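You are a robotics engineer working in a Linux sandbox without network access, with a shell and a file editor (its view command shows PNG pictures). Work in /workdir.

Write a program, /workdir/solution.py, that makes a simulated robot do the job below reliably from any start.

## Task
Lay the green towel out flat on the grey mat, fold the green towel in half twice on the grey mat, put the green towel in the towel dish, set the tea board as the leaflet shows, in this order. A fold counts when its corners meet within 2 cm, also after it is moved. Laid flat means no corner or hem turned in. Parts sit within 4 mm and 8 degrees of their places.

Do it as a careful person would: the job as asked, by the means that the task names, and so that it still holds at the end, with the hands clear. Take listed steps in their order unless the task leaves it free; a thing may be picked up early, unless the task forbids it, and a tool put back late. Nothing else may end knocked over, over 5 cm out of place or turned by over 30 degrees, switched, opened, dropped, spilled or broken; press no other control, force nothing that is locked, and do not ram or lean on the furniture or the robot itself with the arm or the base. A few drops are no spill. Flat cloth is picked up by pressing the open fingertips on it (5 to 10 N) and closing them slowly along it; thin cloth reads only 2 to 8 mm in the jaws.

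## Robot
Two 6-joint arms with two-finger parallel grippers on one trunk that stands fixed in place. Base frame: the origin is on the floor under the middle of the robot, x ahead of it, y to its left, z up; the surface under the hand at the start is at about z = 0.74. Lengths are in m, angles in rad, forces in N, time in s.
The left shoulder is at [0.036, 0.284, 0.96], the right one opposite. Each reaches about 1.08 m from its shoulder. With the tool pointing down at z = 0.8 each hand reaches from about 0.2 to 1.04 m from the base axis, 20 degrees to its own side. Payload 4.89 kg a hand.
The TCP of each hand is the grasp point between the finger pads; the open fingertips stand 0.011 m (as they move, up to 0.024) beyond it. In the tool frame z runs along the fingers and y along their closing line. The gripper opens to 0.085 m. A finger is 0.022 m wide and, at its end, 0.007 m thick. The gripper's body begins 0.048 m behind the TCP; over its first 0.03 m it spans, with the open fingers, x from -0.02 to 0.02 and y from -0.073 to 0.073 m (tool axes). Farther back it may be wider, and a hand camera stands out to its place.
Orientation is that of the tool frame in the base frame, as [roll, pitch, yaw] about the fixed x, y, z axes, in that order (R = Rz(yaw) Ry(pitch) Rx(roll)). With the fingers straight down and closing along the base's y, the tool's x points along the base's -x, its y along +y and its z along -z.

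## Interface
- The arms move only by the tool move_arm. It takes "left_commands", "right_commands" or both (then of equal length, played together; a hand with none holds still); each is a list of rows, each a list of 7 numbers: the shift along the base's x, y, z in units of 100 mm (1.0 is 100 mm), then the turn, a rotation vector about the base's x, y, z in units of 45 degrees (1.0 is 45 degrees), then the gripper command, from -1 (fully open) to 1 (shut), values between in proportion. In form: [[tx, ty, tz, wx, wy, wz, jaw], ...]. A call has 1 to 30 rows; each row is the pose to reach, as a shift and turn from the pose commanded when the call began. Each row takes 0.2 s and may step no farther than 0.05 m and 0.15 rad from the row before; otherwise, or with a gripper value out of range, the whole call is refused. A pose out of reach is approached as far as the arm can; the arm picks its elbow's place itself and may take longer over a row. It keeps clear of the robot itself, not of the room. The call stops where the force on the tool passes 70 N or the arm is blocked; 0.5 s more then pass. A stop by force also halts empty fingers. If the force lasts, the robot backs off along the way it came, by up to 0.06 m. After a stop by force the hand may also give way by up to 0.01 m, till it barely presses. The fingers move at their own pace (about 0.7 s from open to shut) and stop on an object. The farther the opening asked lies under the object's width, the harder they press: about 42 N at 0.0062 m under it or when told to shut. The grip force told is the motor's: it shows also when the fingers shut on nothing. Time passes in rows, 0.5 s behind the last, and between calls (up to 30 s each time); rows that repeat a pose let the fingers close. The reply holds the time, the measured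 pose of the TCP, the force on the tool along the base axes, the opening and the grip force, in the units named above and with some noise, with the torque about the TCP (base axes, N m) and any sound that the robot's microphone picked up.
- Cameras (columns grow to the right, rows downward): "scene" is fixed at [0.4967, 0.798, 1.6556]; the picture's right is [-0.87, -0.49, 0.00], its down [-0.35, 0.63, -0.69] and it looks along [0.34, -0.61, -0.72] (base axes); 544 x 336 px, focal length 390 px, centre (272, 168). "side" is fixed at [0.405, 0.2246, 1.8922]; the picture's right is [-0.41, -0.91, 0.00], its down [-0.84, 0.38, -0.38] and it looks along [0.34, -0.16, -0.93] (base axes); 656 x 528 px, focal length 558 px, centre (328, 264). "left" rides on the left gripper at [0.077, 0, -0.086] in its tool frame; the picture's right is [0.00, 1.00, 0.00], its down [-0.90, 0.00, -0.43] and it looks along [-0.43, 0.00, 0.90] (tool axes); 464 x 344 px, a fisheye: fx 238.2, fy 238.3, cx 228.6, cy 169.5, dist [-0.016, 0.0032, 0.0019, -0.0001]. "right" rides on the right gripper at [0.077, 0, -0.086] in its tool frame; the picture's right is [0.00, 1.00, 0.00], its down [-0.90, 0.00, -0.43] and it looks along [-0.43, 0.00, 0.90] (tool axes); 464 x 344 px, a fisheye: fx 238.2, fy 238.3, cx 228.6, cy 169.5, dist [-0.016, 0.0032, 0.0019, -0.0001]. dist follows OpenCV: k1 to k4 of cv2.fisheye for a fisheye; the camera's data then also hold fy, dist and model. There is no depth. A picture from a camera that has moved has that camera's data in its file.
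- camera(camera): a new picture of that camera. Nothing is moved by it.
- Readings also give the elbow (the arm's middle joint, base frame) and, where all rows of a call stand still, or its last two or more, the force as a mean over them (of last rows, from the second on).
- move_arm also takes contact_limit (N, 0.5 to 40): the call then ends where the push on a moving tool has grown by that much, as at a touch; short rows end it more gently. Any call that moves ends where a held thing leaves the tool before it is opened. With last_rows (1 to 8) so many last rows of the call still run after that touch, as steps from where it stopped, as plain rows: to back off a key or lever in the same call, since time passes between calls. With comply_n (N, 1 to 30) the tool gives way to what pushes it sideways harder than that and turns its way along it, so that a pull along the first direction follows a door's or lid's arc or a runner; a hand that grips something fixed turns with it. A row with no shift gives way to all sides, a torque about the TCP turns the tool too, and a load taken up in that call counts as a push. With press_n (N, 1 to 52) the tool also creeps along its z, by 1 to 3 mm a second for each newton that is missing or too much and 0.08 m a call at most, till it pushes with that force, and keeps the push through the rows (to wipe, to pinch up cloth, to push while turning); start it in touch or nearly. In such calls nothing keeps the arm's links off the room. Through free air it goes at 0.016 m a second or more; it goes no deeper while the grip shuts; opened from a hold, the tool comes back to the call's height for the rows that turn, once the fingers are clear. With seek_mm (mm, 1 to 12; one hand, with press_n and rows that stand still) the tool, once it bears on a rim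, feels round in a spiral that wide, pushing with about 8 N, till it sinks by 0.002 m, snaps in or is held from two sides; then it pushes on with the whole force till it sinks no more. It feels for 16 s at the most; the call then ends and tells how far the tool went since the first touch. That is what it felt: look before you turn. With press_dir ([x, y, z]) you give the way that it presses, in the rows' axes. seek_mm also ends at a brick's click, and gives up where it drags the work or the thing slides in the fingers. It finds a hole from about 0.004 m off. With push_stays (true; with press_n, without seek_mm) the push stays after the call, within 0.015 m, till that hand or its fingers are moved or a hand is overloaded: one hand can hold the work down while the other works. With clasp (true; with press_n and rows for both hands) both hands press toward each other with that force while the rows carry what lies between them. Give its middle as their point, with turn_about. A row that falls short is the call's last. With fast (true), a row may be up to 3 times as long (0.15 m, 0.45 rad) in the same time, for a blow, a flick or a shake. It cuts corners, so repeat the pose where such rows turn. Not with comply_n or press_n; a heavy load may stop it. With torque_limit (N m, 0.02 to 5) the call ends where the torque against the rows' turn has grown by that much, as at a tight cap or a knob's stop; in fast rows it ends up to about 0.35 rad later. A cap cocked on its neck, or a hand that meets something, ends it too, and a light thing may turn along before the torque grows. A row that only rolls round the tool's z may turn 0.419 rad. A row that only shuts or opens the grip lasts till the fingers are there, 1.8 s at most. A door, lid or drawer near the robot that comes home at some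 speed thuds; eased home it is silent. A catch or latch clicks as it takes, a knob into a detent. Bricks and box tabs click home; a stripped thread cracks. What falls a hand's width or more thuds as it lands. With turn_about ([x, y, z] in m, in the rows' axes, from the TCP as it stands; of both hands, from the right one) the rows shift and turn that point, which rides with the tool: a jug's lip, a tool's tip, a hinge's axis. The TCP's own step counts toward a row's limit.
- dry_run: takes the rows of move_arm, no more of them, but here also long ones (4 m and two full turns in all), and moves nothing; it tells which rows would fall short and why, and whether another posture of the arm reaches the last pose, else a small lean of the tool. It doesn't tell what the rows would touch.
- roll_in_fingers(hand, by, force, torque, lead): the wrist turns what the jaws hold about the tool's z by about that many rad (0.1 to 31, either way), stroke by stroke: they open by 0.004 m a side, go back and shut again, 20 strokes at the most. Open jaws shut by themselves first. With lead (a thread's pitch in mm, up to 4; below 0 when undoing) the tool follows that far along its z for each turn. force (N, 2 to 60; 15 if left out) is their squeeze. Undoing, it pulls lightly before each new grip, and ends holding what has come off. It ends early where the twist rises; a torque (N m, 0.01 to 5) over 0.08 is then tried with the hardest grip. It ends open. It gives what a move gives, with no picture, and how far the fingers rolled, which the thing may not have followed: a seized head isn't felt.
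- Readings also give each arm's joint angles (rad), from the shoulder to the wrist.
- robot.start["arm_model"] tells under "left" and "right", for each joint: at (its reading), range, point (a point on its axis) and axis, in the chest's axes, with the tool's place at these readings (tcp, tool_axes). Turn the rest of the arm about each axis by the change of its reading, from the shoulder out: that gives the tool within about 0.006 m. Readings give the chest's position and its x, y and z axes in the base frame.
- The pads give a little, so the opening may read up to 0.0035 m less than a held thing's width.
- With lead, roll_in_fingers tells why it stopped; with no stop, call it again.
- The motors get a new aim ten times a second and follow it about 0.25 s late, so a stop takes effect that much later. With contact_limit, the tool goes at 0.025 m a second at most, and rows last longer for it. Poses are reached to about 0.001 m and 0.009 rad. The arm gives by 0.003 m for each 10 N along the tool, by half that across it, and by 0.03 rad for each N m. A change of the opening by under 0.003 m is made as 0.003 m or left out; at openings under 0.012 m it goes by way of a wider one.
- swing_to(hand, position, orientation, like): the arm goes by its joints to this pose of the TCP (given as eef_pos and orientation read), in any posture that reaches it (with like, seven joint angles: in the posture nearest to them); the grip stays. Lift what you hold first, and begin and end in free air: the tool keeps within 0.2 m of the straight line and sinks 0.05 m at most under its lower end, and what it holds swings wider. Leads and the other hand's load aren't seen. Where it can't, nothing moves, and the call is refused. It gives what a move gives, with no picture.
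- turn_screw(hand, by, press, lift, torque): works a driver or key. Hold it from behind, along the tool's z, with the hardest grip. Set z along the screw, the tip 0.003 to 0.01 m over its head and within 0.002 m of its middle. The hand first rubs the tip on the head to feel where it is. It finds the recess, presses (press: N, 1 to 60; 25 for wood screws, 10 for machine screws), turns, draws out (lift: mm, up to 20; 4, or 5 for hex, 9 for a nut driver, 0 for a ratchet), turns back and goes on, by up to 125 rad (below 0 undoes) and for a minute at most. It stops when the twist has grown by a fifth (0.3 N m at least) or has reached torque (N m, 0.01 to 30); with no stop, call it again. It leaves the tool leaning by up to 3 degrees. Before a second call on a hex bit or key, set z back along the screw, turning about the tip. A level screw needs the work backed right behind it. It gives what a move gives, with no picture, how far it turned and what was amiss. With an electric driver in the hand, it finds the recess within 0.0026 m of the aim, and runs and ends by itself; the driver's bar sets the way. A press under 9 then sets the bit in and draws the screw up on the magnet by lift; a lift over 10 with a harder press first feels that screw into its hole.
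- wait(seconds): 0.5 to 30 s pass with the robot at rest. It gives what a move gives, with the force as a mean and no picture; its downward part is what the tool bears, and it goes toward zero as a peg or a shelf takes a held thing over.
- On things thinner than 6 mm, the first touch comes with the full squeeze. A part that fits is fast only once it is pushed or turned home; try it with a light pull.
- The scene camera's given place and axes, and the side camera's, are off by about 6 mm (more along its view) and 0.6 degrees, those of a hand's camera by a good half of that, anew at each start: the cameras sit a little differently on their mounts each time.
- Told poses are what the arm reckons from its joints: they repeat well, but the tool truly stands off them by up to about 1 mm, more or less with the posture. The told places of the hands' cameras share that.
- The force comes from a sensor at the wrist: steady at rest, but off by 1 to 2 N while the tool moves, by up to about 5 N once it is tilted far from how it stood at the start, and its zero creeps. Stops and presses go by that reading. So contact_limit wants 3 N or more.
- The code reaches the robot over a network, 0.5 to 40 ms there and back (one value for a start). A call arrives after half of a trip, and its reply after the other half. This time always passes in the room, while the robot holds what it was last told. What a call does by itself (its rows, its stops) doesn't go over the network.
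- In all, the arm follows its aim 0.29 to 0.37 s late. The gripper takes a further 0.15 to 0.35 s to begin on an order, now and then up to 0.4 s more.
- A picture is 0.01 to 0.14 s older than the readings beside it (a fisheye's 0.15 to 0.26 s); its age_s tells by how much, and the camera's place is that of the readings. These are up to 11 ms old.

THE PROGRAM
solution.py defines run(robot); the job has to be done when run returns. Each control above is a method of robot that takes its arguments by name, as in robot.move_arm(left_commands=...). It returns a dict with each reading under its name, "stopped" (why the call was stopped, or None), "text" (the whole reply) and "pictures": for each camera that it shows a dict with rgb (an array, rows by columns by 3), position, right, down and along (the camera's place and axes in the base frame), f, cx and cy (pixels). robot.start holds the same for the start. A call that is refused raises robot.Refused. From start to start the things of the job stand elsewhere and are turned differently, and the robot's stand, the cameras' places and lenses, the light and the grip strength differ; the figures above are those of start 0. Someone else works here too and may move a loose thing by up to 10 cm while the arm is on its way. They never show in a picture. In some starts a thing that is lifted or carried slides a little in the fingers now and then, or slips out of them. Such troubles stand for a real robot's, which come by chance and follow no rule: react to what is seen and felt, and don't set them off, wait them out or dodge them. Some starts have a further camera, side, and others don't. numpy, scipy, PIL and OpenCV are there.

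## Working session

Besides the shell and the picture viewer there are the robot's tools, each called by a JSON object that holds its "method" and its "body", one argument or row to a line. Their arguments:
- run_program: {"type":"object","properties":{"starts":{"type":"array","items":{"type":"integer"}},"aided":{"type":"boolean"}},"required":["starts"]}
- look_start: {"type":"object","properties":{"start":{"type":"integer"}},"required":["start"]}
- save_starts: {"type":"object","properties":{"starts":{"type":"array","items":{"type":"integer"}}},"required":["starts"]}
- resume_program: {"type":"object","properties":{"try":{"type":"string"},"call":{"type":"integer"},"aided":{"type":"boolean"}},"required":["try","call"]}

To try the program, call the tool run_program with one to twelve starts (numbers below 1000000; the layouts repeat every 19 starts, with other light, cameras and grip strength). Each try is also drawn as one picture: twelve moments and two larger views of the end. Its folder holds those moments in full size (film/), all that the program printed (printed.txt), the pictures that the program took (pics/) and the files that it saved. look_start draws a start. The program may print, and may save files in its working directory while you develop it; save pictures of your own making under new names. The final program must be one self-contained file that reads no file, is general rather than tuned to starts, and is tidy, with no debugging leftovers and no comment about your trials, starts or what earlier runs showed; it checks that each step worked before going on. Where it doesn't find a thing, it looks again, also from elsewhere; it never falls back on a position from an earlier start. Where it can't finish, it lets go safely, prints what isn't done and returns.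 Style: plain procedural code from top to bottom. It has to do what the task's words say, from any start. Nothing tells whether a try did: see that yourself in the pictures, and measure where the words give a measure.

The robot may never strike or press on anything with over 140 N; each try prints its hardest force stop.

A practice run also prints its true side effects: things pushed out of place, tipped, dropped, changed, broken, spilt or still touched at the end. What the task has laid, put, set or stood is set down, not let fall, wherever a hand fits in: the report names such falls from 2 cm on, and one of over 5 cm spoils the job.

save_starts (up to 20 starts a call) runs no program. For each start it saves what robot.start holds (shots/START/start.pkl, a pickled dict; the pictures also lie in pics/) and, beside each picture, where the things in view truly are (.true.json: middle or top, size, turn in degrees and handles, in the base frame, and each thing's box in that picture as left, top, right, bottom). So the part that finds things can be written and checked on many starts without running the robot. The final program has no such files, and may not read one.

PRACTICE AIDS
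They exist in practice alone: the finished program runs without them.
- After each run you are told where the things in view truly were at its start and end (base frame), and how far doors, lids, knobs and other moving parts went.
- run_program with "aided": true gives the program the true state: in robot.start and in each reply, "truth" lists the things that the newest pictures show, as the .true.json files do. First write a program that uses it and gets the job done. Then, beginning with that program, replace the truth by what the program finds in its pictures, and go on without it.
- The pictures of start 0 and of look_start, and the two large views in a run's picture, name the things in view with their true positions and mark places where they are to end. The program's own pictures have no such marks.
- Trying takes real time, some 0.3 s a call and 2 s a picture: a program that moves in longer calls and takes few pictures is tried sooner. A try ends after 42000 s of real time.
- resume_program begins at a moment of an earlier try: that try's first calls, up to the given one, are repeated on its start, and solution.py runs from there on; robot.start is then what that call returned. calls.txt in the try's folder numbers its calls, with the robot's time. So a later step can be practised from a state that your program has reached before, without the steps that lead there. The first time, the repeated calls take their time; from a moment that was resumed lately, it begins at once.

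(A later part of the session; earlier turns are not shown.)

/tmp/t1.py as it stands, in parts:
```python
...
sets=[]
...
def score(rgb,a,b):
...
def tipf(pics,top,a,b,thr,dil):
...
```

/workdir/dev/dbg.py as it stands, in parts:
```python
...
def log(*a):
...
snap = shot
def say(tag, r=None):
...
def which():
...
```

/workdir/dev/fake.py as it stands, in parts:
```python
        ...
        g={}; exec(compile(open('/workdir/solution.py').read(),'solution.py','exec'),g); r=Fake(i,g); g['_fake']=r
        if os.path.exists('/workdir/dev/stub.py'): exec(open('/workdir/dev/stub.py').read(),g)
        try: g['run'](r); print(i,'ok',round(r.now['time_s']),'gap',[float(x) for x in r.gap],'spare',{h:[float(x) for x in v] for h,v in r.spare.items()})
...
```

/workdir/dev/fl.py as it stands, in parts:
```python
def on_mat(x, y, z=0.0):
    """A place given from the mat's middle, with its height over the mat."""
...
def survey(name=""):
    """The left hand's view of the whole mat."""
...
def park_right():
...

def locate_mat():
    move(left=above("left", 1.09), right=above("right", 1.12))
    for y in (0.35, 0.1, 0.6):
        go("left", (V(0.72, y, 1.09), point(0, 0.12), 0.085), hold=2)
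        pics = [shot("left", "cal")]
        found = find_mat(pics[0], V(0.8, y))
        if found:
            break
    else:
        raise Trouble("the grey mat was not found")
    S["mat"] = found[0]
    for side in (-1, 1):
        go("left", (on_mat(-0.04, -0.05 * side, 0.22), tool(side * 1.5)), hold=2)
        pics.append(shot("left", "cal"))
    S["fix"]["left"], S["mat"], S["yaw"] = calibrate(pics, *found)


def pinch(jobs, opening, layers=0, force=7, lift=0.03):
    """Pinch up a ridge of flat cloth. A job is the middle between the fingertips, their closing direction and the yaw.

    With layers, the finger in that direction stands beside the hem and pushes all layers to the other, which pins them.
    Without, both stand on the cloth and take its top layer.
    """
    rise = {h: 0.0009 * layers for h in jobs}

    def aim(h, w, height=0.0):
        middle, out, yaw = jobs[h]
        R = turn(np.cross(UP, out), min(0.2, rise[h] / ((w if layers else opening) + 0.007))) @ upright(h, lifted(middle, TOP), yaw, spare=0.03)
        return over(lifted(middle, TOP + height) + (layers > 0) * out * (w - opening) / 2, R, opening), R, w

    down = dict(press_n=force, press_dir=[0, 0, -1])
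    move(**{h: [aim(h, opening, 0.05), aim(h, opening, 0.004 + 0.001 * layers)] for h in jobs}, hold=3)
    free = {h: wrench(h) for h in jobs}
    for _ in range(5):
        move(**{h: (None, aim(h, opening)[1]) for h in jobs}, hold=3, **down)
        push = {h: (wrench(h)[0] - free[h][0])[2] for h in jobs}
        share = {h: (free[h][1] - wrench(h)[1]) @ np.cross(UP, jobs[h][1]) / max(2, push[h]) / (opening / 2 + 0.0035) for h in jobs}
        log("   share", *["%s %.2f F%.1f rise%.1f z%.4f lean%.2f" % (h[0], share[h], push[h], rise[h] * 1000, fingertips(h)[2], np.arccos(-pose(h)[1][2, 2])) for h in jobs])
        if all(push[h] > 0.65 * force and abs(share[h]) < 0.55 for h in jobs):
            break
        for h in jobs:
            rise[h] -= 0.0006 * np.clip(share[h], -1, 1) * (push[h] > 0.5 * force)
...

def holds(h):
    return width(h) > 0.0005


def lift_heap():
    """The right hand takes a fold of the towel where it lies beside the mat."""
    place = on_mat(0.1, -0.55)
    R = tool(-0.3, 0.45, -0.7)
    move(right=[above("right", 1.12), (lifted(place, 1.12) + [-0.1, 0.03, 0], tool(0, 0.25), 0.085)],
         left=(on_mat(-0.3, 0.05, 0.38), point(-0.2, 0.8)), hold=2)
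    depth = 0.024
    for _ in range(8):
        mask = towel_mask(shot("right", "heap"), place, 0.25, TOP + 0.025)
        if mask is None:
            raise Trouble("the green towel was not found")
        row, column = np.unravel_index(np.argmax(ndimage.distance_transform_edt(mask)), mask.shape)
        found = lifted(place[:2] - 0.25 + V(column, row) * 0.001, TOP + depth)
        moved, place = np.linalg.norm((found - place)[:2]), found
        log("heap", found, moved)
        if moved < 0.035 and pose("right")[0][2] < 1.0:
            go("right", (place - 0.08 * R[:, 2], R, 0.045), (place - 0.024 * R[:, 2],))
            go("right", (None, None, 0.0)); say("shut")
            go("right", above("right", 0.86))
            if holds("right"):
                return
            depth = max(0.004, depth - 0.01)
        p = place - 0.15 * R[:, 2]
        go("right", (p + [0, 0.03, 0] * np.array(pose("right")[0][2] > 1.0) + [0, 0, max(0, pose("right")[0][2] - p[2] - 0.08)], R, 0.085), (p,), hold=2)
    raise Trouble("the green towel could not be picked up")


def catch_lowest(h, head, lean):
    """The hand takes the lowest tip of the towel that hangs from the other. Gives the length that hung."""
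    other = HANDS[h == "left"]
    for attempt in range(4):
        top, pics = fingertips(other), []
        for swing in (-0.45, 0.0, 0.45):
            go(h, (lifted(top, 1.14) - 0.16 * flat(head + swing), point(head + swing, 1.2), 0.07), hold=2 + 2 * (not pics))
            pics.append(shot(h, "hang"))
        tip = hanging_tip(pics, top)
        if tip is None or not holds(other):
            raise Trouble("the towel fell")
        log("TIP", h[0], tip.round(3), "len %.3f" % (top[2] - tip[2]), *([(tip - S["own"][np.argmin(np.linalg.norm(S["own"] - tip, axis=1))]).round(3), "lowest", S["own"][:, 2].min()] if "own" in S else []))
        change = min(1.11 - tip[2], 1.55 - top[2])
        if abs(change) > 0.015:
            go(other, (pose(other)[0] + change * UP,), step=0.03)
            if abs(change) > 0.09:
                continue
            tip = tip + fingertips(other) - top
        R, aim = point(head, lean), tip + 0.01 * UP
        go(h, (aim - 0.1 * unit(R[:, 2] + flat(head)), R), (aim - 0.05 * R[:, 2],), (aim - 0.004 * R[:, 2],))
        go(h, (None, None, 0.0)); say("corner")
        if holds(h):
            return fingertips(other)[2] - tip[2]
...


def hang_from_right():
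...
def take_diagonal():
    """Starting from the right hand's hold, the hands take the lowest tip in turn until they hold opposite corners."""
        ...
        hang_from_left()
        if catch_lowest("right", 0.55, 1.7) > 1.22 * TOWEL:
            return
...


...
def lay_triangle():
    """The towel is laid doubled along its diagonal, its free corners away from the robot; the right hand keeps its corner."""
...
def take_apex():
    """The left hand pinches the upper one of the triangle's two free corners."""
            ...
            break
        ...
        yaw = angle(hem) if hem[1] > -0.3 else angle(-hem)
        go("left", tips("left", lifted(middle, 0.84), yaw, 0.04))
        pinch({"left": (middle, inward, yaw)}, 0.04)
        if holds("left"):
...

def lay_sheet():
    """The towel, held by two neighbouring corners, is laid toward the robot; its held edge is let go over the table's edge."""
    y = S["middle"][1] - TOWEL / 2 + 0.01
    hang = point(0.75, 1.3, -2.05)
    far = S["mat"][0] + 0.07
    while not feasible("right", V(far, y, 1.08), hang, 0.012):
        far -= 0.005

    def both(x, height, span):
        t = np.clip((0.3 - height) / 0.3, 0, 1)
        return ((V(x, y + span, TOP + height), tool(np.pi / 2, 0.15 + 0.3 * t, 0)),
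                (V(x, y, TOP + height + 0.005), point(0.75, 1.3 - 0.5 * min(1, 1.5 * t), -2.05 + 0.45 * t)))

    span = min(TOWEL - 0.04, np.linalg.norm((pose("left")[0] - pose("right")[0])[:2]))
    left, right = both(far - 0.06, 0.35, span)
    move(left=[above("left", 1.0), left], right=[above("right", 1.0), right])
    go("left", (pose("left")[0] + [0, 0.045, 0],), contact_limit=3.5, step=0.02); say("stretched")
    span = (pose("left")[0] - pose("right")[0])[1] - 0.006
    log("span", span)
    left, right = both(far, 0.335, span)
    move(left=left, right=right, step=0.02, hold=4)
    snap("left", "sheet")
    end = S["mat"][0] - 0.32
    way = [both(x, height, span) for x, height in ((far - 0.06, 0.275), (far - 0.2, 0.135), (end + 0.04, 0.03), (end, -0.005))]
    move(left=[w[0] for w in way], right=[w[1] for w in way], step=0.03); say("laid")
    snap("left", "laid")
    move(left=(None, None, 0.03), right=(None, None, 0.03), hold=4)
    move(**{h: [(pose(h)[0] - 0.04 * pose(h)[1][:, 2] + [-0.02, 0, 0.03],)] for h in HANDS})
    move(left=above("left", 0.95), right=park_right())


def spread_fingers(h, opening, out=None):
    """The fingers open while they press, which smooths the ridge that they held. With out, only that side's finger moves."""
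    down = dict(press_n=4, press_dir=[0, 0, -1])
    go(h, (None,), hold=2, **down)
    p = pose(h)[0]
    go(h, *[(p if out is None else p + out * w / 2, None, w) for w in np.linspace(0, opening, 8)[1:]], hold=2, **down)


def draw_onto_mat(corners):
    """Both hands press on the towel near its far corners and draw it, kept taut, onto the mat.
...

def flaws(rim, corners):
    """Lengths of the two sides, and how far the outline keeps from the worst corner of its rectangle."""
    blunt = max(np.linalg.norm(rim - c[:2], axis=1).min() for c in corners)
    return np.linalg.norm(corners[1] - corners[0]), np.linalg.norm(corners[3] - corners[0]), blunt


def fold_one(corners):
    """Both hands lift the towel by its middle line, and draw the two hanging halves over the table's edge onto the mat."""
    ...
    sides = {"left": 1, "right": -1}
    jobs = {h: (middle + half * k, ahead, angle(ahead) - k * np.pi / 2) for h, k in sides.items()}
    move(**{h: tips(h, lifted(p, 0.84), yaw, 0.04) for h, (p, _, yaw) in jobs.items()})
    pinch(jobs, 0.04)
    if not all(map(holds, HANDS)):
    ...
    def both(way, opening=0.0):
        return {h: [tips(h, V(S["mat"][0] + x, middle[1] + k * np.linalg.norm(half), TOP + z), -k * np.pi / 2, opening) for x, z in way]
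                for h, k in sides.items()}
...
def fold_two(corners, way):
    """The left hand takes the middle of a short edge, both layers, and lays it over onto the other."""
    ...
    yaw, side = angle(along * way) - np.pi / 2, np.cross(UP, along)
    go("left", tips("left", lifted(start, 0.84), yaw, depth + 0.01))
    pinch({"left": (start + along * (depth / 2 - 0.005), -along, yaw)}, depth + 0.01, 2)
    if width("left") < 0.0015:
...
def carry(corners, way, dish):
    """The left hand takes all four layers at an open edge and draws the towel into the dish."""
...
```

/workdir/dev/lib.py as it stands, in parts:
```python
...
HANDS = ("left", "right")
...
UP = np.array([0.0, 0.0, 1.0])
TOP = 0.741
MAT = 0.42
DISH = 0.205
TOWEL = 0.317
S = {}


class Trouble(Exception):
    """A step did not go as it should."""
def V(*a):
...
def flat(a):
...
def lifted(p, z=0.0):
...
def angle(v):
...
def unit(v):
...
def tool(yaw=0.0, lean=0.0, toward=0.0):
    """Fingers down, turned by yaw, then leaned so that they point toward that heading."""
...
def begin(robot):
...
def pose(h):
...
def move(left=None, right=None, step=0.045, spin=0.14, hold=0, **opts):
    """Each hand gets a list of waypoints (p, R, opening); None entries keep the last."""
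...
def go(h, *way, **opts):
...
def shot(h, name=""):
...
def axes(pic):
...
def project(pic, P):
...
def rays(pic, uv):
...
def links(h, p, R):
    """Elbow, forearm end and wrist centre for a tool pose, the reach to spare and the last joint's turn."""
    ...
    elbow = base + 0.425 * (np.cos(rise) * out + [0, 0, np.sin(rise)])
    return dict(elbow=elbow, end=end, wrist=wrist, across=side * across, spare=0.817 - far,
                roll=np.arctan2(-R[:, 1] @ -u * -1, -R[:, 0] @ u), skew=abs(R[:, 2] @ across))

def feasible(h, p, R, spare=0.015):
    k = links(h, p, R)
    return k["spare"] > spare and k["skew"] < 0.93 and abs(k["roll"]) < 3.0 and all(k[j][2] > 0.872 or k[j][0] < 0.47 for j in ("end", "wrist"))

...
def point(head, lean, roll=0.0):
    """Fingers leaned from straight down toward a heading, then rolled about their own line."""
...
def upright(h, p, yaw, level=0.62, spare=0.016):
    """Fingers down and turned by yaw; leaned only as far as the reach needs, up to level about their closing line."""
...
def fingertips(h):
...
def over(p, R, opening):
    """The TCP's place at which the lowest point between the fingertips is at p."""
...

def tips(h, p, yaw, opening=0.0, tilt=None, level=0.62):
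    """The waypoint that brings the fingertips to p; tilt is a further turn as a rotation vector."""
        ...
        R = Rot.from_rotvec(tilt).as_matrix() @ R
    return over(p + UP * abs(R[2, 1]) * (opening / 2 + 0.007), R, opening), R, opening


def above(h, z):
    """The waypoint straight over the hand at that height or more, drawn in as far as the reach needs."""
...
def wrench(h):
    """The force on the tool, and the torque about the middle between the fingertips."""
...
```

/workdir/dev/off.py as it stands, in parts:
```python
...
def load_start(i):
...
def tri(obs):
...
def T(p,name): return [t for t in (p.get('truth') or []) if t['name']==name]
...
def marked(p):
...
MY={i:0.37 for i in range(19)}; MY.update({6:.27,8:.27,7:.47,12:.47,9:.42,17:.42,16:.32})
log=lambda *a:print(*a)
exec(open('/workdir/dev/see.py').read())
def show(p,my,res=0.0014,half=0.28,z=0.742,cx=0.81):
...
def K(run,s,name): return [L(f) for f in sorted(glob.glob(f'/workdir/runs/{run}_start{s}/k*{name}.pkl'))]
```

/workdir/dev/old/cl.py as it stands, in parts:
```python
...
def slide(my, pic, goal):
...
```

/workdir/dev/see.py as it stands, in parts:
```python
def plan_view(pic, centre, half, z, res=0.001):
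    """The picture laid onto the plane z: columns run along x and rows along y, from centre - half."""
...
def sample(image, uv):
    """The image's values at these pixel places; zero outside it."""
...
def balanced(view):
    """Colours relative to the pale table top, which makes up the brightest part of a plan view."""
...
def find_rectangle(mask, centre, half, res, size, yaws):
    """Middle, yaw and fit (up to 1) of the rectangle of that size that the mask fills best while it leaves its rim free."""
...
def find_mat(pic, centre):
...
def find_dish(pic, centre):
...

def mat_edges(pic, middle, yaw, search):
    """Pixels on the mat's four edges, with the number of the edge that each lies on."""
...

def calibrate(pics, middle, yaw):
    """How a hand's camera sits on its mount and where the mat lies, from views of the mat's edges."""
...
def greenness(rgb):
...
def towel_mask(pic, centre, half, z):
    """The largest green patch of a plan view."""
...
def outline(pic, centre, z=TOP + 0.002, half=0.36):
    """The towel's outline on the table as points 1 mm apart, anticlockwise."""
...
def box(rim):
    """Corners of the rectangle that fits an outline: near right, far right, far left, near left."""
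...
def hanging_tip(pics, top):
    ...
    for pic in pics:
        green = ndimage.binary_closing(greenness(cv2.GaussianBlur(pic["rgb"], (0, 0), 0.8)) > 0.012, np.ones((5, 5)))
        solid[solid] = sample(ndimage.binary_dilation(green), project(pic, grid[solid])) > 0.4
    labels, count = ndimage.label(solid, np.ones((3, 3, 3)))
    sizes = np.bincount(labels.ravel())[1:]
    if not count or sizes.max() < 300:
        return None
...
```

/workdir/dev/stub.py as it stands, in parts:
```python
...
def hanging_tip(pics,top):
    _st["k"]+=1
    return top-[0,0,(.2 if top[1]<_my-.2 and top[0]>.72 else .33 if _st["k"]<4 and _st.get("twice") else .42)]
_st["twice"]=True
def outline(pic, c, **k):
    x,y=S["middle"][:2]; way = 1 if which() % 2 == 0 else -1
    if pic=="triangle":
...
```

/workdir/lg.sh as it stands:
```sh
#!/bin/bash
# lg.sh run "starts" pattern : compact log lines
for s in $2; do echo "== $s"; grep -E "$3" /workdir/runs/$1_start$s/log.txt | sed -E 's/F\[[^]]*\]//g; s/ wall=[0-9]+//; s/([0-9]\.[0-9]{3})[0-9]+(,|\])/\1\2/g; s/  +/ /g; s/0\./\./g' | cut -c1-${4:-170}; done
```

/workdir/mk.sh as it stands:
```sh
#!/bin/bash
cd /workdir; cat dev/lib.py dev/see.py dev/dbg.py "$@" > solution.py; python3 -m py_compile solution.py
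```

```bash
cd /workdir && ./lg.sh 023 0 "towel|FLAT|draw|RES|INF" 200;  grep -E "^(slid|pressed)" runs/023_start0/log.txt | cut -c1-150; rm -f v/a.png; python3 dev/sv.py 023 0 "slid|flat" 3
```

```text
== 0
 towel over open .63 own [[.743, .196, .742], [.761, .513, .743], [.552, .515, .619], [.554, .218, .604]] top .747 spread .392 k1
draw [.82 .203 .741] .42
 towel slid open .67 own [[.771, .2, .742], [.765, .513, .742], [.553, .507, .626], [.572, .198, .632]] top .751 spread .394 k2
 towel slid open .72 own [[.802, .201, .749], [.76, .514, .743], [.547, .47, .625], [.566, .17, .666]] top .752 spread .402 k3
 towel slid open .78 own [[.833, .197, .744], [.761, .506, .743], [.551, .437, .632], [.558, .141, .7]] top .752 spread .420 k4
 towel slid open .85 own [[.862, .194, .744], [.767, .496, .743], [.55, .405, .645], [.56, .116, .738]] top .754 spread .433 k5
 towel flat open .85 own [[.862, .195, .742], [.767, .496, .743], [.549, .404, .645], [.56, .115, .738]] top .754 spread .434 k6
FLAT [.284 .311 .071] [-.096 -.061 . ] .24
pressed t=143.0 wall=16  | l [0.7185, 0.4852, 0.7658] F[0.5, 0.3, 8.3] w=0.0 | r [0.703, 0.2288, 0.7662] F[-1.5, -1.3, 9.5] w=0.0
slid t=145.9 wall=32  | l [0.7694, 0.4765, 0.766] F[-0.4, 0.1, 2.0] w=0.0 | r [0.7293, 0.2282, 0.7661] F[-6.0, 0.4, 9.7] w=0.0
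slid t=148.8 wall=43  | l [0.8217, 0.4675, 0.7644] F[-9.1, 0.7, 9.9] w=0.0 | r [0.7603, 0.224, 0.7666] F[-7.9, -0.2, 9.5] w=0.0
slid t=151.7 wall=60  | l [0.8757, 0.4554, 0.7642] F[-7.7, 1.8, 9.0] w=0.0 | r [0.7889, 0.2155, 0.7671] F[-7.5, -0.1, 9.1] w=0.0
slid t=154.6 wall=74  | l [0.9269, 0.4419, 0.7642] F[-7.4, 0.4, 8.1] w=0.0 | r [0.8179, 0.2083, 0.7675] F[-8.2, 0.6, 9.9] w=0.0
```

View /workdir/v/a.png

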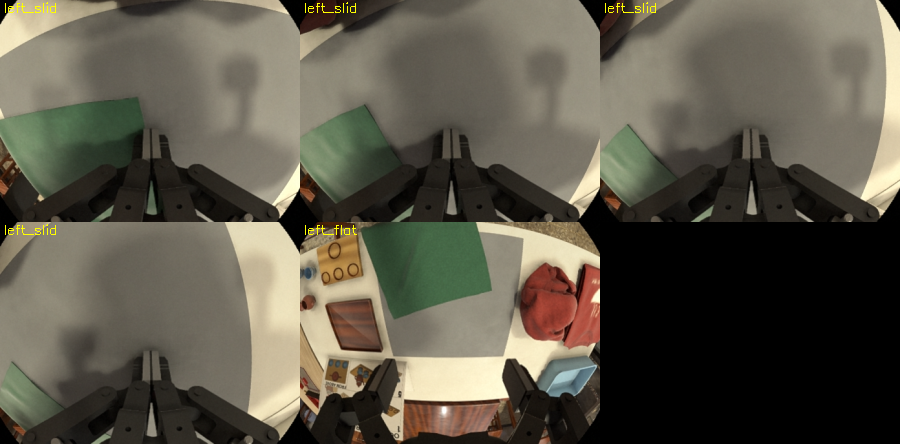

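```bash
cd /workdir && cat > dev/e13.py <<'E'

def run(robot):
    begin(robot)
    S["mat"] = V(0.81, 0.37, 0)
    snap("left", "a")
    for tilt, force, step, yaw in ((0, 9, .005, -1.57), (0, 9, .002, -1.57), (0, 20, .005, -1.57), (-.35, 9, .005, -1.57), (.35, 9, .005, -1.57), (0, 9, .005, 0), (-.35, 9, .005, 0), (-.35, 5, .01, 0)):
        o = S["own"].copy()
        starts = {"left": lifted(o[1], TOP) + [-0.04, -0.028, 0], "right": lifted(o[0], TOP) + [-0.04, 0.028, 0]}
        def at(h, d, z=0):
            return tips(h, starts[h] + [d, 0, z], yaw if h == "left" else -1.57, 0, [0, tilt, 0] if h == "left" else None, level=0)
        move(**{h: [at(h, 0, 0.05), at(h, 0, 0.005)] for h in HANDS}, hold=1)
        down = dict(press_n=force, press_dir=[0, 0, -1])
        move(left=(None,), right=(None,), hold=4, **down)
        move(**{h: (pose(h)[0] + [0.02, 0, 0],) for h in HANDS}, step=step, **down)
        F = [wrench(h)[0].round(1) for h in HANDS]
        move(**{h: (pose(h)[0] + [0, 0, 0.04],) for h in HANDS})
        snap("left", "a")
        log("TEST", tilt, force, step, yaw, "moved L/R", ((S["own"] - o)[[1, 0], 0] * 1000).round(), F)
E
./mk.sh dev/fl.py dev/e13.py
```

```text
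(no output)
```

{"method": "resume_program", "body": {
  "try": "runs/016_start0",
  "call": 75,
  "aided": true
}}

```text
start 0: the program crashed; ended at 155 s after 14 calls; force stops 1, the hardest at 77 N; side effects: tea cloth is still touched; picture: runs/024_start0/film.png
truly, at the start (base frame, m): green towel middle [0.973, -0.197, 0.758], its own corners [[0.983, -0.15, 0.741], [1.053, -0.249, 0.766], [0.984, -0.303, 0.741], [0.864, -0.089, 0.741]], 32% lying open; grey mat top [0.81, 0.37, 0.741], turned -90.0 degrees; towel dish top [0.885, 0.027, 0.744], turned -90.0 degrees; tea board middle [0.643, 0.024, 0.75], turned 92.0 degrees; clay teapot middle [0.761, -0.162, 0.766], turned -94.0 degrees; tea strainer middle [0.716, -0.289, 0.759], turned -172.0 degrees; teapot lid middle [0.779, -0.257, 0.756], turned -94.0 degrees; tasting cup middle [0.653, -0.111, 0.757], turned 87.0 degrees; tasting cup middle [0.642, -0.185, 0.757], turned -84.0 degrees; tasting cup middle [0.64, -0.26, 0.757], turned -64.0 degrees; leaflet middle [0.57, -0.447, 0.873], turned 0.0 degrees; brown sugar jar middle [0.605, -0.605, 0.807], turned 0.0 degrees; syrup stand middle [0.77, -0.65, 0.764], turned 0.0 degrees; pump collar middle [0.495, -0.63, 0.755], turned 0.0 degrees; honey jar middle [0.935, -0.605, 0.807], turned 0.0 degrees
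truly, at the end (base frame, m): green towel middle [0.635, 0.352, 0.722], its own corners [[0.782, 0.202, 0.742], [0.766, 0.516, 0.743], [0.556, 0.5, 0.627], [0.57, 0.188, 0.643]], 69% lying open; grey mat top [0.81, 0.37, 0.741], turned -90.0 degrees; towel dish top [0.885, 0.027, 0.744], turned -90.0 degrees; tea board middle [0.643, 0.024, 0.75], turned 92.0 degrees; clay teapot middle [0.761, -0.162, 0.766], turned -94.0 degrees; tea strainer middle [0.716, -0.289, 0.759], turned -172.0 degrees; teapot lid middle [0.779, -0.257, 0.756], turned -94.0 degrees; tasting cup middle [0.653, -0.111, 0.757], turned 87.0 degrees; tasting cup middle [0.642, -0.185, 0.757], turned -84.0 degrees; tasting cup middle [0.64, -0.26, 0.757], turned -64.0 degrees; red staff t-shirt middle [0.787, 0.693, 0.786], its own corners (two of the hem, then the upper outer ends) [[0.829, 0.792, 0.742], [0.811, 0.76, 0.741], [0.747, 0.79, 0.77], [0.761, 0.79, 0.744]], the middle of its top edge [0.765, 0.635, 0.818], 12% lying open; towel dish middle [0.885, 0.027, 0.75], turned -90.0 degrees
Traceback (most recent call last):
  File "solution.py", line 853, in run
    move(**{h: (pose(h)[0] + [0.02, 0, 0],) for h in HANDS}, step=step, **down)
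    ~~~~^^^^^^^^^^^^^^^^^^^^^^^^^^^^^^^^^^^^^^^^^^^^^^^^^^^^^^^^^^^^^^^^^^^^^^^
  File "solution.py", line 122, in move
    raise Trouble(r["stopped"] or "an arm fell short")
<run_path>.Trouble: stopped in row 5 (left hand): the force on the tool passed its limit at 77 N (the readings are from after the stop); the commanded pose is now the measured one
```

```bash
cd /workdir && ./lg.sh 024 0 "TEST|INF" 200
```

```text
== 0
TEST 0 9 .005 -1.57 moved L/R [-1. 16.] [array([-6.4, -.3, 17. ]), array([-7.2, .4, 9.5])]
TEST 0 9 .002 -1.57 moved L/R [ 1. 17.] [array([-.3, -.1, 2. ]), array([-6.4, .1, 9.1])]
```

```bash
cd /workdir
rm -f v/a.png; cat > /tmp/t2.py <<'E'
src=open('/tmp/t1.py').read().split("print([(s,h[0]")[0]; exec(src)
st=load_start(0)
for y in (.11,.2,.235,.245,.29):
    best=(0,)
    for lean in (1.1,1.2,1.3,1.4,1.5):
        for head in (.55,.65,.75,.85,.95):
            R=point(head,lean,-2.05); x=1.0
            while not feasible('right',V(x,y,1.055)-0.024*R[:,2],R,0.008): x-=.004
            best=max(best,(round(x,3),lean,head))
    print(y,best)
ims=[]
for i in (10,15,19,7,3):
    s,h,ps,o,top=sets[i]; t=tipf(ps,top,0.05,1,0.025,2); print(i,s,h,(t-o[0]).round(3),o[0])
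    for p in ps:
        im=np.clip(marked(p)*1.6,0,255).astype(np.uint8); cv2.circle(im,tuple(project(p,t).astype(int)),3,(0,255,255),-1)
        im[cv2.morphologyEx((score(p['rgb'],.05,1)>.025).astype(np.uint8),cv2.MORPH_GRADIENT,np.ones((2,2)))>0]=(255,0,255)
        c=project(p,o[0]); ims.append(cv2.getRectSubPix(im,(200,150),(float(c[0]),float(c[1]+30))))
while len(ims)%6: ims.append(ims[0]*0)
cv2.imwrite('/workdir/v/a.png',np.vstack([np.hstack(ims[i:i+6]) for i in range(0,len(ims),6)]))
E
python3 /tmp/t2.py
```

```text
0.11 (1.0, 1.5, 0.75)
0.2 (0.968, 1.3, 0.65)
0.235 (0.944, 1.3, 0.65)
0.245 (0.936, 1.3, 0.65)
0.29 (0.9, 1.3, 0.75)
10 4 left [-0.032 -0.028 -0.001] [0.686 0.266 1.079]
15 8 right [ 0.025 -0.008  0.011] [0.775 0.066 1.031]
19 8 left [-0.024 -0.025  0.011] [0.722 0.126 1.071]
7 3 right [-0.02  -0.006  0.005] [0.77  0.186 1.093]
3 1 left [0.017 0.007 0.003] [0.727 0.232 1.091]
```

View /workdir/v/a.png

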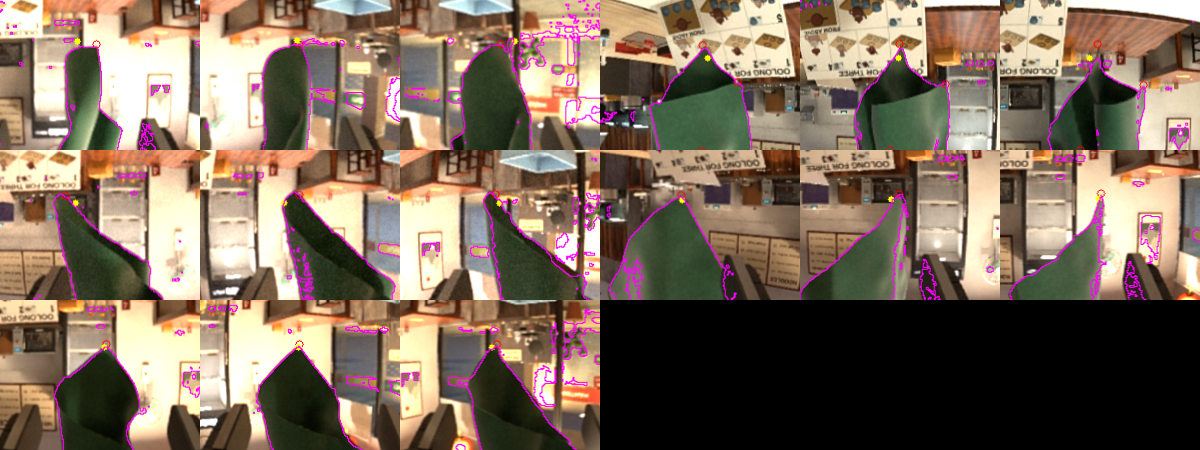

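```bash
cd /workdir && cat > /tmp/t2.py <<'E'
src=open('/tmp/t1.py').read().split("print([(s,h[0]")[0]; exec(src)
def refine(ps,t):
    obs=[]
    for p in ps:
        m=ndimage.binary_closing(score(p['rgb'],.05,1)>.025,np.ones((3,3)))
        lab,_=ndimage.label(m); big=np.bincount(lab.ravel())>300; big[0]=False
        uv=np.argwhere(big[lab])[:,::-1]; c=project(p,t); down=unit(project(p,t-.01*UP)-c)
        uv=uv[np.linalg.norm(uv-c,axis=1)<20]
        if len(uv): d=uv@down; obs.append((p,uv[d>d.max()-2.5].mean(0)+1.5*down))
    if len(obs)<2: return t,9
    q=tri(obs); return q,max(np.linalg.norm(np.cross(q-p['position'],rays(p,uv))) for p,uv in obs)
for s,h,ps,o,top in sets:
    t=tipf(ps,top,0.05,1,0.025,2); q,res=refine(ps,t)
    O=[np.array(T(p,'green towel')[0]['own_corners']) for p in ps]; k=np.argmin(np.linalg.norm(O[2]-q,axis=1))
    print(s,h[0],'moved',((O[0][k]-O[2][k])*1000).round(),'hull',((t-O[2][k])*1000).round(),'tri',((q-O[2][k])*1000).round(),'res %.0f'%(res*1000))
E
python3 /tmp/t2.py
```

```text
0 r moved [-1.  0.  0.] hull [ 5. -3.  1.] tri [-1. -0. -1.] res 7
0 l moved [-4.  3.  0.] hull [8. 0. 1.] tri [ 7. -1. -1.] res 4
1 r moved [-3. -1.  1.] hull [-2.  0.  2.] tri [-1.  1.  2.] res 1
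1 l moved [-7. 12.  0.] hull [16. 11.  3.] tri [12. 11.  1.] res 2
3 l moved [1. 6. 1.] hull [-40. -33. -35.] tri [-35. -25. -40.] res 10
3 l moved [ 1. -1.  0.] hull [-15. -27. -19.] tri [ -1. -25. -23.] res 8
3 r moved [ -1. -30.   0.] hull [-14. -18.  12.] tri [-27. -12.  12.] res 3
3 r moved [ 19. -30.   1.] hull [-9. -5.  6.] tri [-14.  -2.   2.] res 6
3 l moved [  9. -11.   0.] hull [-29. -67. -32.] tri [-20. -61. -37.] res 8
4 r moved [ 1. -2.  0.] hull [ 2. -1. -0.] tri [-1. -0. -1.] res 2
4 l moved [ 4. -4.  0.] hull [-31. -29.  -1.] tri [-46. -30.  -0.] res 10
5 r moved [-1. -1.  0.] hull [-2.  3.  1.] tri [-2.  3.  1.] res 3
5 l moved [0. 0. 0.] hull [ 4.  4. 20.] tri [-4. -3. 10.] res 10
5 r moved [-1.  3.  0.] hull [1. 6. 4.] tri [-5.  5.  6.] res 2
5 r moved [1. 0. 0.] hull [-3.  2. 11.] tri [-4.  3.  5.] res 8
8 r moved [5. 4. 1.] hull [27. -6. 11.] tri [10.  1.  6.] res 8
8 l moved [-1.  5.  0.] hull [ 1. -1.  6.] tri [ 5. -1. -0.] res 7
8 r moved [ 1. -1.  0.] hull [-5. -2.  6.] tri [-15.  -1.  13.] res 5
8 r moved [0. 0. 0.] hull [-1. -4.  9.] tri [-3. -1.  4.] res 5
8 l moved [-17. -33.   3.] hull [-25. -20.  11.] tri [-34. -28.   2.] res 14
12 r moved [ 2. -2.  0.] hull [ 9. -8.  2.] tri [-1. -0. -2.] res 6
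```

```bash
cd /workdir && python3 - <<'E'
import re
s=open('dev/lib.py').read()
s=s.replace('''    return dict(elbow=elbow, end=end, wrist=wrist, across=side * across, spare=0.817 - far,
                roll=np.arctan2(-R[:, 1] @ -u * -1, -R[:, 0] @ u), skew=abs(R[:, 2] @ across))''','''    bend = np.arctan2(u[2], u @ out) - np.arctan2((end - elbow)[2], (end - elbow) @ out)
    return dict(elbow=elbow, end=end, wrist=wrist, across=side * across, spare=0.817 - far, bend=bend,
                roll=np.arctan2(-R[:, 1] @ u, -R[:, 0] @ u), skew=abs(R[:, 2] @ across))''')
s=s.replace('''    return k["spare"] > spare and k["skew"] < 0.93 and abs(k["roll"]) < 3.0 and all(k[j][2] > 0.872 or k[j][0] < 0.47 for j in ("end", "wrist"))''',
'''    clear = all(k[j][2] > 0.872 or k[j][0] < 0.47 for j in ("end", "wrist"))
    return clear and k["spare"] > spare and k["skew"] < 0.93 and abs(k["roll"]) < 3.0 and k["bend"] < 3.12 - 3 * spare''')
s=s.replace('''    return over(p + UP * abs(R[2, 1]) * (opening / 2 + 0.007), R, opening), R, opening
''','''    return resting(p, R, opening)
''').replace('''def tips(h, p, yaw''','''def resting(p, R, opening=0.0):
    """The waypoint that brings the lower fingertip to p's height."""
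    return over(p + UP * abs(R[2, 1]) * (opening / 2 + 0.007), R, opening), R, opening


def tips(h, p, yaw''')
open('dev/lib.py','w').write(s)

s=open('dev/see.py').read()
s=s.replace('''        green = ndimage.binary_closing(greenness(cv2.GaussianBlur(pic["rgb"], (0, 0), 0.8)) > 0.012, np.ones((5, 5)))
        solid[solid] = sample(ndimage.binary_dilation(green), project(pic, grid[solid])) > 0.4''','''        rgb = cv2.GaussianBlur(pic["rgb"].astype(np.float32), (0, 0), 0.8)
        r, g, b = np.moveaxis(rgb / np.median((rgb + 1) / (rgb[..., 1:2] + 1), (0, 1)), -1, 0)
        green = np.minimum(2 * g - r - b, 2 * np.minimum(g - r, g - b) + 0.05 * g) > 0.05 * g + 0.25
        green = ndimage.binary_dilation(ndimage.binary_closing(green, np.ones((5, 5))), iterations=2)
        solid[solid] = sample(green, project(pic, grid[solid])) > 0.4''').replace("sizes.max() < 300","sizes.max() < 150")
s=s.replace('''def mat_edges(''','''def find_board(pic, centre):
    r, g, b = np.moveaxis(balanced(plan_view(pic, centre, 0.3, TOP + 0.017, 0.002)), -1, 0)
    wood = (r > 1.1 * g) & (b < 0.78 * g) & (g > 0.35)
    middle, yaw, fit = find_rectangle(wood, centre, 0.3, 0.002, BOARD, np.arange(0, np.pi, 0.04))
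    log("board", middle, yaw, fit)
    return (middle, yaw) if fit > 0.4 else None


def mat_edges(''')
open('dev/see.py','w').write(s)
s=open('dev/lib.py').read().replace("TOWEL = 0.317\n","TOWEL = 0.317\nBOARD = (0.176, 0.138)\n"); open('dev/lib.py','w').write(s)

s=open('dev/fl.py').read()
def swap(name,nxt,text):
    global s
    a=s.index("def "+name+"("); b=s.index("def "+nxt+"("); s=s[:a]+text+"\n\n"+s[b:]
swap("locate_mat","pinch",'''def locate_mat():
    """Finds the mat, and learns from its edges how both hand cameras sit on their mounts."""
    move(left=above("left", 1.09), right=above("right", 1.12))
    for y in (0.35, 0.1, 0.6):
        go("left", (V(0.72, y, 1.09), point(0, 0.12), 0.085), hold=2)
        pics = [shot("left", "cal")]
        found = find_mat(pics[0], V(0.8, y))
        if found:
            break
    else:
        raise Trouble("the grey mat was not found")
    S["mat"] = found[0]
    for side in (-1, 1):
        go("left", (on_mat(-0.04, -0.05 * side, 0.22), tool(side * 1.5)), hold=2)
        pics.append(shot("left", "cal"))
    S["fix"]["left"], S["mat"], yaw = calibrate(pics, *found)
    go("left", (on_mat(-0.3, 0.15, 0.38), point(-0.1, 0.5)))
    pics = []
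    for x, y, z, spin in ((-0.17, -0.16, 0.33, 0.7), (-0.14, -0.15, 0.2, 2.2), (-0.1, -0.2, 0.2, -0.8)):
        go("right", tips("right", on_mat(x, y, z), spin, 0.085, level=0), hold=2)
        pics.append(shot("right", "cal"))
    S["fix"]["right"] = calibrate(pics, S["mat"], yaw)[0]
    board = find_board(pics[-1], on_mat(-0.1, -0.3))
    S["edge"] = S["mat"][1] - MAT / 2 + 0.015
    if board:
        S["edge"] = max(S["edge"], board[0][1] + abs(V(np.sin(board[1]), np.cos(board[1]))) @ BOARD / 2 + 0.02)
''')
s=s.replace('''their closing direction and the yaw.''','''their closing direction and the tool's axes.''')
s=s.replace('''        middle, out, yaw = jobs[h]''','''        middle, out, R = jobs[h]''').replace(''' @ upright(h, lifted(middle, TOP), yaw, spare=0.03)''',''' @ R''')
s=s.replace('''    move(**{h: [aim(h, opening, 0.05), aim(h, opening, 0.004 + 0.001 * layers)] for h in jobs}, hold=3)
    free = {h: wrench(h) for h in jobs}
''','''    move(**{h: [aim(h, opening, 0.08), aim(h, opening, 0.025)] for h in jobs}, hold=3)
    free = {h: wrench(h) for h in jobs}
    move(**{h: aim(h, opening, 0.003 + 0.001 * layers) for h in jobs}, contact_limit=6)
''')
s=s.replace('''def holds(h):''','''def grip(h, middle, out, yaw):
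    """A job for pinch, with the fingers as upright as the reach allows."""
    return middle, out, upright(h, lifted(middle, TOP), yaw, spare=0.03)


def holds(h):''')
swap("lift_heap","catch_lowest",'''def lift_heap():
    """The right hand pinches the towel just inside its rim, where it lies beside the mat."""
    place = on_mat(0.1, -0.55)
    go("right", above("right", 1.1), (lifted(place, 1.1) + [-0.1, 0.06, 0], tool(0, 0.25), 0.085), hold=2)
    for attempt in range(6):
        mask = towel_mask(shot("right", "heap"), place, 0.25, TOP + 0.01)
        if mask is None:
            raise Trouble("the green towel was not found")
        inner = np.argwhere(ndimage.distance_transform_edt(mask) > 26 + 4 * attempt)[:, ::-1] * 0.001 + place[:2] - 0.25
        found = lifted(inner[np.argmin(inner @ flat(-0.45)[:2])], TOP)
        moved, place = np.linalg.norm(found - place), found
        log("heap", found, moved)
        lean = 0.15
        while lean < 0.5 and (links("right", place, point(-1.1, lean))["end"][1] < S["mat"][1] - 0.66):
            lean += 0.03
        R = point(-1.1, lean)
        while lean < 0.7 and not feasible("right", over(place, R, 0.04), R, 0.03):
            lean += 0.03
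            R = point(-0.6, lean)
        if moved < 0.03 and pose("right")[0][2] < 1.0:
            pinch({"right": (place, R[:, 1], R)}, 0.04, lift=0.1)
            if holds("right"):
                return
        go("right", (place - 0.2 * R[:, 2] + [0, 0.01, 0], R, 0.085), hold=2)
    raise Trouble("the green towel could not be picked up")
''')
s=s.replace('''hold=2 + 2 * (not pics))''','''hold=2 + 12 * (not pics))''').replace("for swing in (-0.45, 0.0, 0.45):","for swing in (-0.5, 0.0, 0.5):")
s=s.replace("change = min(1.11 - tip[2], 1.55 - top[2])","change = np.clip(top[2] + 1.11 - tip[2], 1.34, 1.55) - top[2]")
s=s.replace('''        R, aim = point(head, lean), tip + 0.01 * UP
''','''        aim, slope = tip + 0.008 * UP, lean
        while slope > 1.4 and not feasible(h, aim - 0.1 * unit(point(head, slope)[:, 2] + flat(head)), point(head, slope)):
            slope -= 0.05
        R = point(head, slope)
''')
s=s.replace("> 1.22 * TOWEL","> 1.17 * TOWEL")
s=s.replace('''pinch({"left": (middle, inward, yaw)}, 0.04)''','''pinch({"left": grip("left", middle, inward, yaw)}, 0.04)''')
swap("lay_sheet","spread_fingers",'''def lay_sheet():
    """The towel, held by two neighbouring corners, is set down at its far hem and laid toward the robot.

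    Where the right hand's reach ends early, the left one goes farther, so that the towel still comes to lie on the mat.
    """
    hang = point(0.68, 1.3, -2.05)
    far = V(S["mat"][0] + 0.125, max(S["edge"], S["mat"][1] - TOWEL / 2) + 0.02, TOP)
    while not feasible("right", far + 0.325 * UP, hang, 0.006):
        far[1 if far[1] > S["edge"] + 0.022 else 0] -= 0.003
    skew = np.clip(4 * (S["mat"][0] + 0.115 - far[0]), 0, 0.25)
    ahead = flat(-skew)

    def both(back, height, span):
        t = np.clip((0.3 - height) / 0.28, 0, 1)
        p = far - back * ahead + height * UP
        return {"left": (p + span * np.cross(UP, ahead) + 0.004 * t * UP, tool(np.pi / 2 - skew, 0.15 + 0.5 * t, -skew)),
                "right": (p, point(0.68, 1.3 - 0.5 * min(1, 1.5 * t), -2.05 + 0.45 * t))}

    def apart():
        return np.linalg.norm((pose("left")[0] - pose("right")[0])[:2])

    move(**{h: [above(h, 1.0), w] for h, w in both(0.09, 0.35, min(TOWEL - 0.06, apart())).items()})
    go("left", (pose("left")[0] + 0.06 * np.cross(UP, ahead),), contact_limit=3.5, step=0.02); say("stretched")
    span = apart() - 0.006
    log("span", span, far, skew)
    move(**both(0, 0.325, span), step=0.02, hold=7)
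    snap("left", "sheet")
    way = [both(back, height, span) for back, height in ((0.005, 0.295), (0.11, 0.19), (0.21, 0.09), (0.275, 0.042), (0.303, 0.028))]
    move(**{h: [w[h] for w in way] for h in HANDS}, step=0.025); say("laid")
    snap("left", "laid")
    rest = {h: resting(lifted(fingertips(h), TOP + 0.006), pose(h)[1], 0.03) for h in HANDS}
    move(**rest, hold=4)
    move(**{h: [(rest[h][0] - 0.035 * unit(lifted(rest[h][1][:, 2])) + 0.01 * UP,)] for h in HANDS}, step=0.015)
    move(left=above("left", 0.95), right=park_right())
''')
swap("draw_onto_mat","flaws","")
s=s.replace("\n\n\n\n\ndef flaws","\n\n\ndef flaws")
s=s.replace('''    jobs = {h: (middle + half * k, ahead, angle(ahead) - k * np.pi / 2) for h, k in sides.items()}
    move(**{h: tips(h, lifted(p, 0.84), yaw, 0.04) for h, (p, _, yaw) in jobs.items()})
    pinch(jobs, 0.04)''','''    pinch({h: grip(h, middle + half * k, ahead, angle(-half)) for h, k in sides.items()}, 0.04)''')
s=s.replace("TOP + z), -k * np.pi / 2, opening)","TOP + z), -np.pi / 2, opening)")
s=s.replace('''pinch({"left": (start + along * (depth / 2 - 0.005), -along, yaw)}''','''pinch({"left": grip("left", start + along * (depth / 2 - 0.005), -along, yaw)}''')
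s=s.replace('''    down = dict(press_n=4, press_dir=[0, 0, -1])
    go("left", (None,), hold=2, **down)
    p = pose("left")[0]
    go("left", *[(p - [0, w / 2, 0], None, w) for w in np.linspace(0, 0.05, 7)[1:]], hold=2, **down)
''','''    spread_fingers("left", 0.05, V(0, -1, 0))
''')
s=s.replace('''    go("left", tips("left", lifted(start, 0.84), yaw, depth + 0.01))\n''','').replace('''        go("left", tips("left", lifted(middle, 0.84), yaw, 0.04))\n''','')
open('dev/fl.py','w').write(s)
open('dev/e11.py','w').write('''
def run(robot):
    begin(robot)
    way = 1 if which() % 2 == 0 else -1
    try:
        locate_mat()
        lift_heap()
        hang_from_right()
        take_diagonal()
        lay_triangle()
        take_apex()
        lay_sheet()
        rim = outline(survey("flat"), S["mat"])
        c = box(rim)
        a, b, blunt = flaws(rim, c)
        log("FLAT %.3f %.3f blunt %.3f" % (a, b, blunt), (c.mean(0) - S["mat"]).round(3), angle(c[1] - c[0]).round(2))
        if min(a, b) < 0.295 or blunt > 0.025: return
        fold_one(c)
        rim = outline(survey("one"), S["mat"]); c = box(rim); log("ONE", np.round(flaws(rim, c), 3))
        fold_two(c, way)
        pic = survey("two")
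        rim = outline(pic, S["mat"]); c = box(rim); log("TWO", np.round(flaws(rim, c), 3))
        go("left", (on_mat(0, -0.3, 0.28), tool(0, 0.3, -0.2)), hold=2)
        dish = find_dish(shot("left", "dishlook"), on_mat(0.05, -0.3))[0]
        carry(c, way, dish)
    except Trouble as e:
        log("TROUBLE", e); print("trouble", e)
''')
s=open('dev/stub.py').read()
s=s.replace('x,y=S["middle"][:2]','x,y=.77,_my-.01').replace("def calibrate(","def find_board(p,c): return V(.67,.113 if which() in (1,4) else _my-.34,0),1.6\ndef calibrate(").replace("(.2 if top[1]","(.3 if top[1]")
open('dev/stub.py','w').write(s)
E
./mk.sh dev/fl.py dev/e11.py; python3 dev/fake.py 0 1 6 7 9 12 16; python3 - <<'E'
exec(open('/workdir/dev/off.py').read())
log=lambda *a:None
for s in (0,1,2,3,4,5,6,7,8,9,12,16):
    p=K('016',s,'cal')[1]; t=T(p,'tea board'); r=find_board(p,V(.71,MY[s]-.3)); p2=K('016',s,'heap')[0]; r2=find_board(p2,V(.71,MY[s]-.3))
    print(s,t and (t[0]['centre'][:2],t[0].get('turn')),r and (r[0].round(3),np.degrees(r[1]).round()),r2 and (r2[0].round(3),np.degrees(r2[1]).round()))
E
```

```text
("a place is out of the right arm's reach",) ['move(**{h: [w[h] for w in way] for h in HANDS}, step=0.025);']
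INFEASIBLE right [0.632 0.21  0.769] {'end': [0.526, -0.047, 0.866], 'wrist': [0.497, 0.101, 0.938], 'spare': 0.212, 'bend': 1.732, 'roll': 1.616, 'skew': 0.004}
trouble a place is out of the right arm's reach
0 ok 158 gap [0.031, 41.0, 4.0, 2.0] spare {'left': [0.011, 72.0], 'right': [0.006, 20.0]}
("a place is out of the right arm's reach",) ['move(**{h: [w[h] for w in way] for h in HANDS}, step=0.025);']
INFEASIBLE right [0.606 0.264 0.769] {'end': [0.512, 0.009, 0.866], 'wrist': [0.471, 0.154, 0.938], 'spare': 0.186, 'bend': 1.671, 'roll': 1.558, 'skew': 0.057}
trouble a place is out of the right arm's reach
1 ok 159 gap [0.031, 41.0, 4.0, 2.0] spare {'left': [0.011, 72.0], 'right': [0.008, 9.0]}
("a place is out of the right arm's reach",) ['move(**{h: [w[h] for w in way] for h in HANDS}, step=0.025);']
INFEASIBLE right [0.632 0.132 0.769] {'end': [0.511, -0.128, 0.866], 'wrist': [0.497, 0.022, 0.938], 'spare': 0.272, 'bend': 1.856, 'roll': 1.687, 'skew': 0.076}
trouble a place is out of the right arm's reach
6 ok 159 gap [0.01, 41.0, 4.0, 2.0] spare {'left': [0.016, 72.0], 'right': [0.017, 9.0]}
("a place is out of the left arm's reach",) ['move(**both(0, 0.325, span), step=0.02, hold=7)']
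INFEASIBLE left [0.939 0.597 1.066] {'end': [0.763, 0.695, 1.293], 'wrist': [0.904, 0.606, 1.305], 'spare': -0.008, 'bend': -0.293, 'roll': 0.956, 'skew': 0.087}
trouble a place is out of the left arm's reach
7 ok 155 gap [0.053, 41.0, 4.0, 2.0] spare {'left': [0.05, 71.0], 'right': [0.002, 10.0]}
("a place is out of the right arm's reach",) ['move(**{h: [w[h] for w in way] for h in HANDS}, step=0.025);']
INFEASIBLE right [0.606 0.266 0.769] {'end': [0.513, 0.012, 0.866], 'wrist': [0.471, 0.157, 0.938], 'spare': 0.184, 'bend': 1.666, 'roll': 1.556, 'skew': 0.058}
trouble a place is out of the right arm's reach
9 ok 158 gap [0.042, 41.0, 4.0, 2.0] spare {'left': [0.011, 72.0], 'right': [0.006, 9.0]}
("a place is out of the left arm's reach",) ['move(**both(0, 0.325, span), step=0.02, hold=7)']
INFEASIBLE left [0.939 0.598 1.066] {'end': [0.762, 0.695, 1.293], 'wrist': [0.904, 0.606, 1.305], 'spare': -0.007, 'bend': -0.293, 'roll': 0.967, 'skew': 0.086}
trouble a place is out of the left arm's reach
12 ok 155 gap [0.053, 41.0, 4.0, 2.0] spare {'left': [0.052, 71.0], 'right': [0.003, 10.0]}
("a place is out of the right arm's reach",) ['move(**{h: [w[h] for w in way] for h in HANDS}, step=0.025);']
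INFEASIBLE right [0.632 0.182 0.769] {'end': [0.521, -0.077, 0.866], 'wrist': [0.497, 0.072, 0.938], 'spare': 0.235, 'bend': 1.78, 'roll': 1.641, 'skew': 0.029}
trouble a place is out of the right arm's reach
16 ok 160 gap [0.021, 41.0, 4.0, 2.0] spare {'left': [0.013, 72.0], 'right': [0.007, 9.0]}
0 ([0.643, 0.024], None) (array([0.642, 0.012, 0.   ]), np.float64(92.0)) None
1 ([0.672, 0.113], None) (array([0.67, 0.13, 0.  ]), np.float64(94.0)) (array([0.67 , 0.108, 0.   ]), np.float64(94.0))
2 ([0.671, 0.03], None) (array([0.674, 0.042, 0.   ]), np.float64(78.0)) None
3 ([0.668, 0.039], None) (array([0.66 , 0.056, 0.   ]), np.float64(94.0)) None
4 ([0.676, 0.118], None) (array([0.672, 0.124, 0.   ]), np.float64(2.0)) (array([0.672, 0.114, 0.   ]), np.float64(2.0))
5 ([0.676, 0.031], None) (array([0.68 , 0.044, 0.   ]), np.float64(101.0)) (array([0.678, 0.026, 0.   ]), np.float64(99.0))
6 ([0.666, -0.048], None) (array([ 0.662, -0.036,  0.   ]), np.float64(76.0)) None
7 ([0.656, 0.155], None) (array([0.66 , 0.176, 0.   ]), np.float64(85.0)) None
8 ([0.652, -0.04], None) (array([ 0.65 , -0.032,  0.   ]), np.float64(99.0)) None
9 ([0.673, 0.078], None) (array([0.678, 0.098, 0.   ]), np.float64(96.0)) None
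12 ([0.666, 0.113], None) (array([0.668, 0.13 , 0.   ]), np.float64(87.0)) None
16 ([0.688, 0.002], None) (array([0.694, 0.022, 0.   ]), np.float64(89.0)) (array([ 0.684, -0.006,  0.   ]), np.float64(87.0))
```

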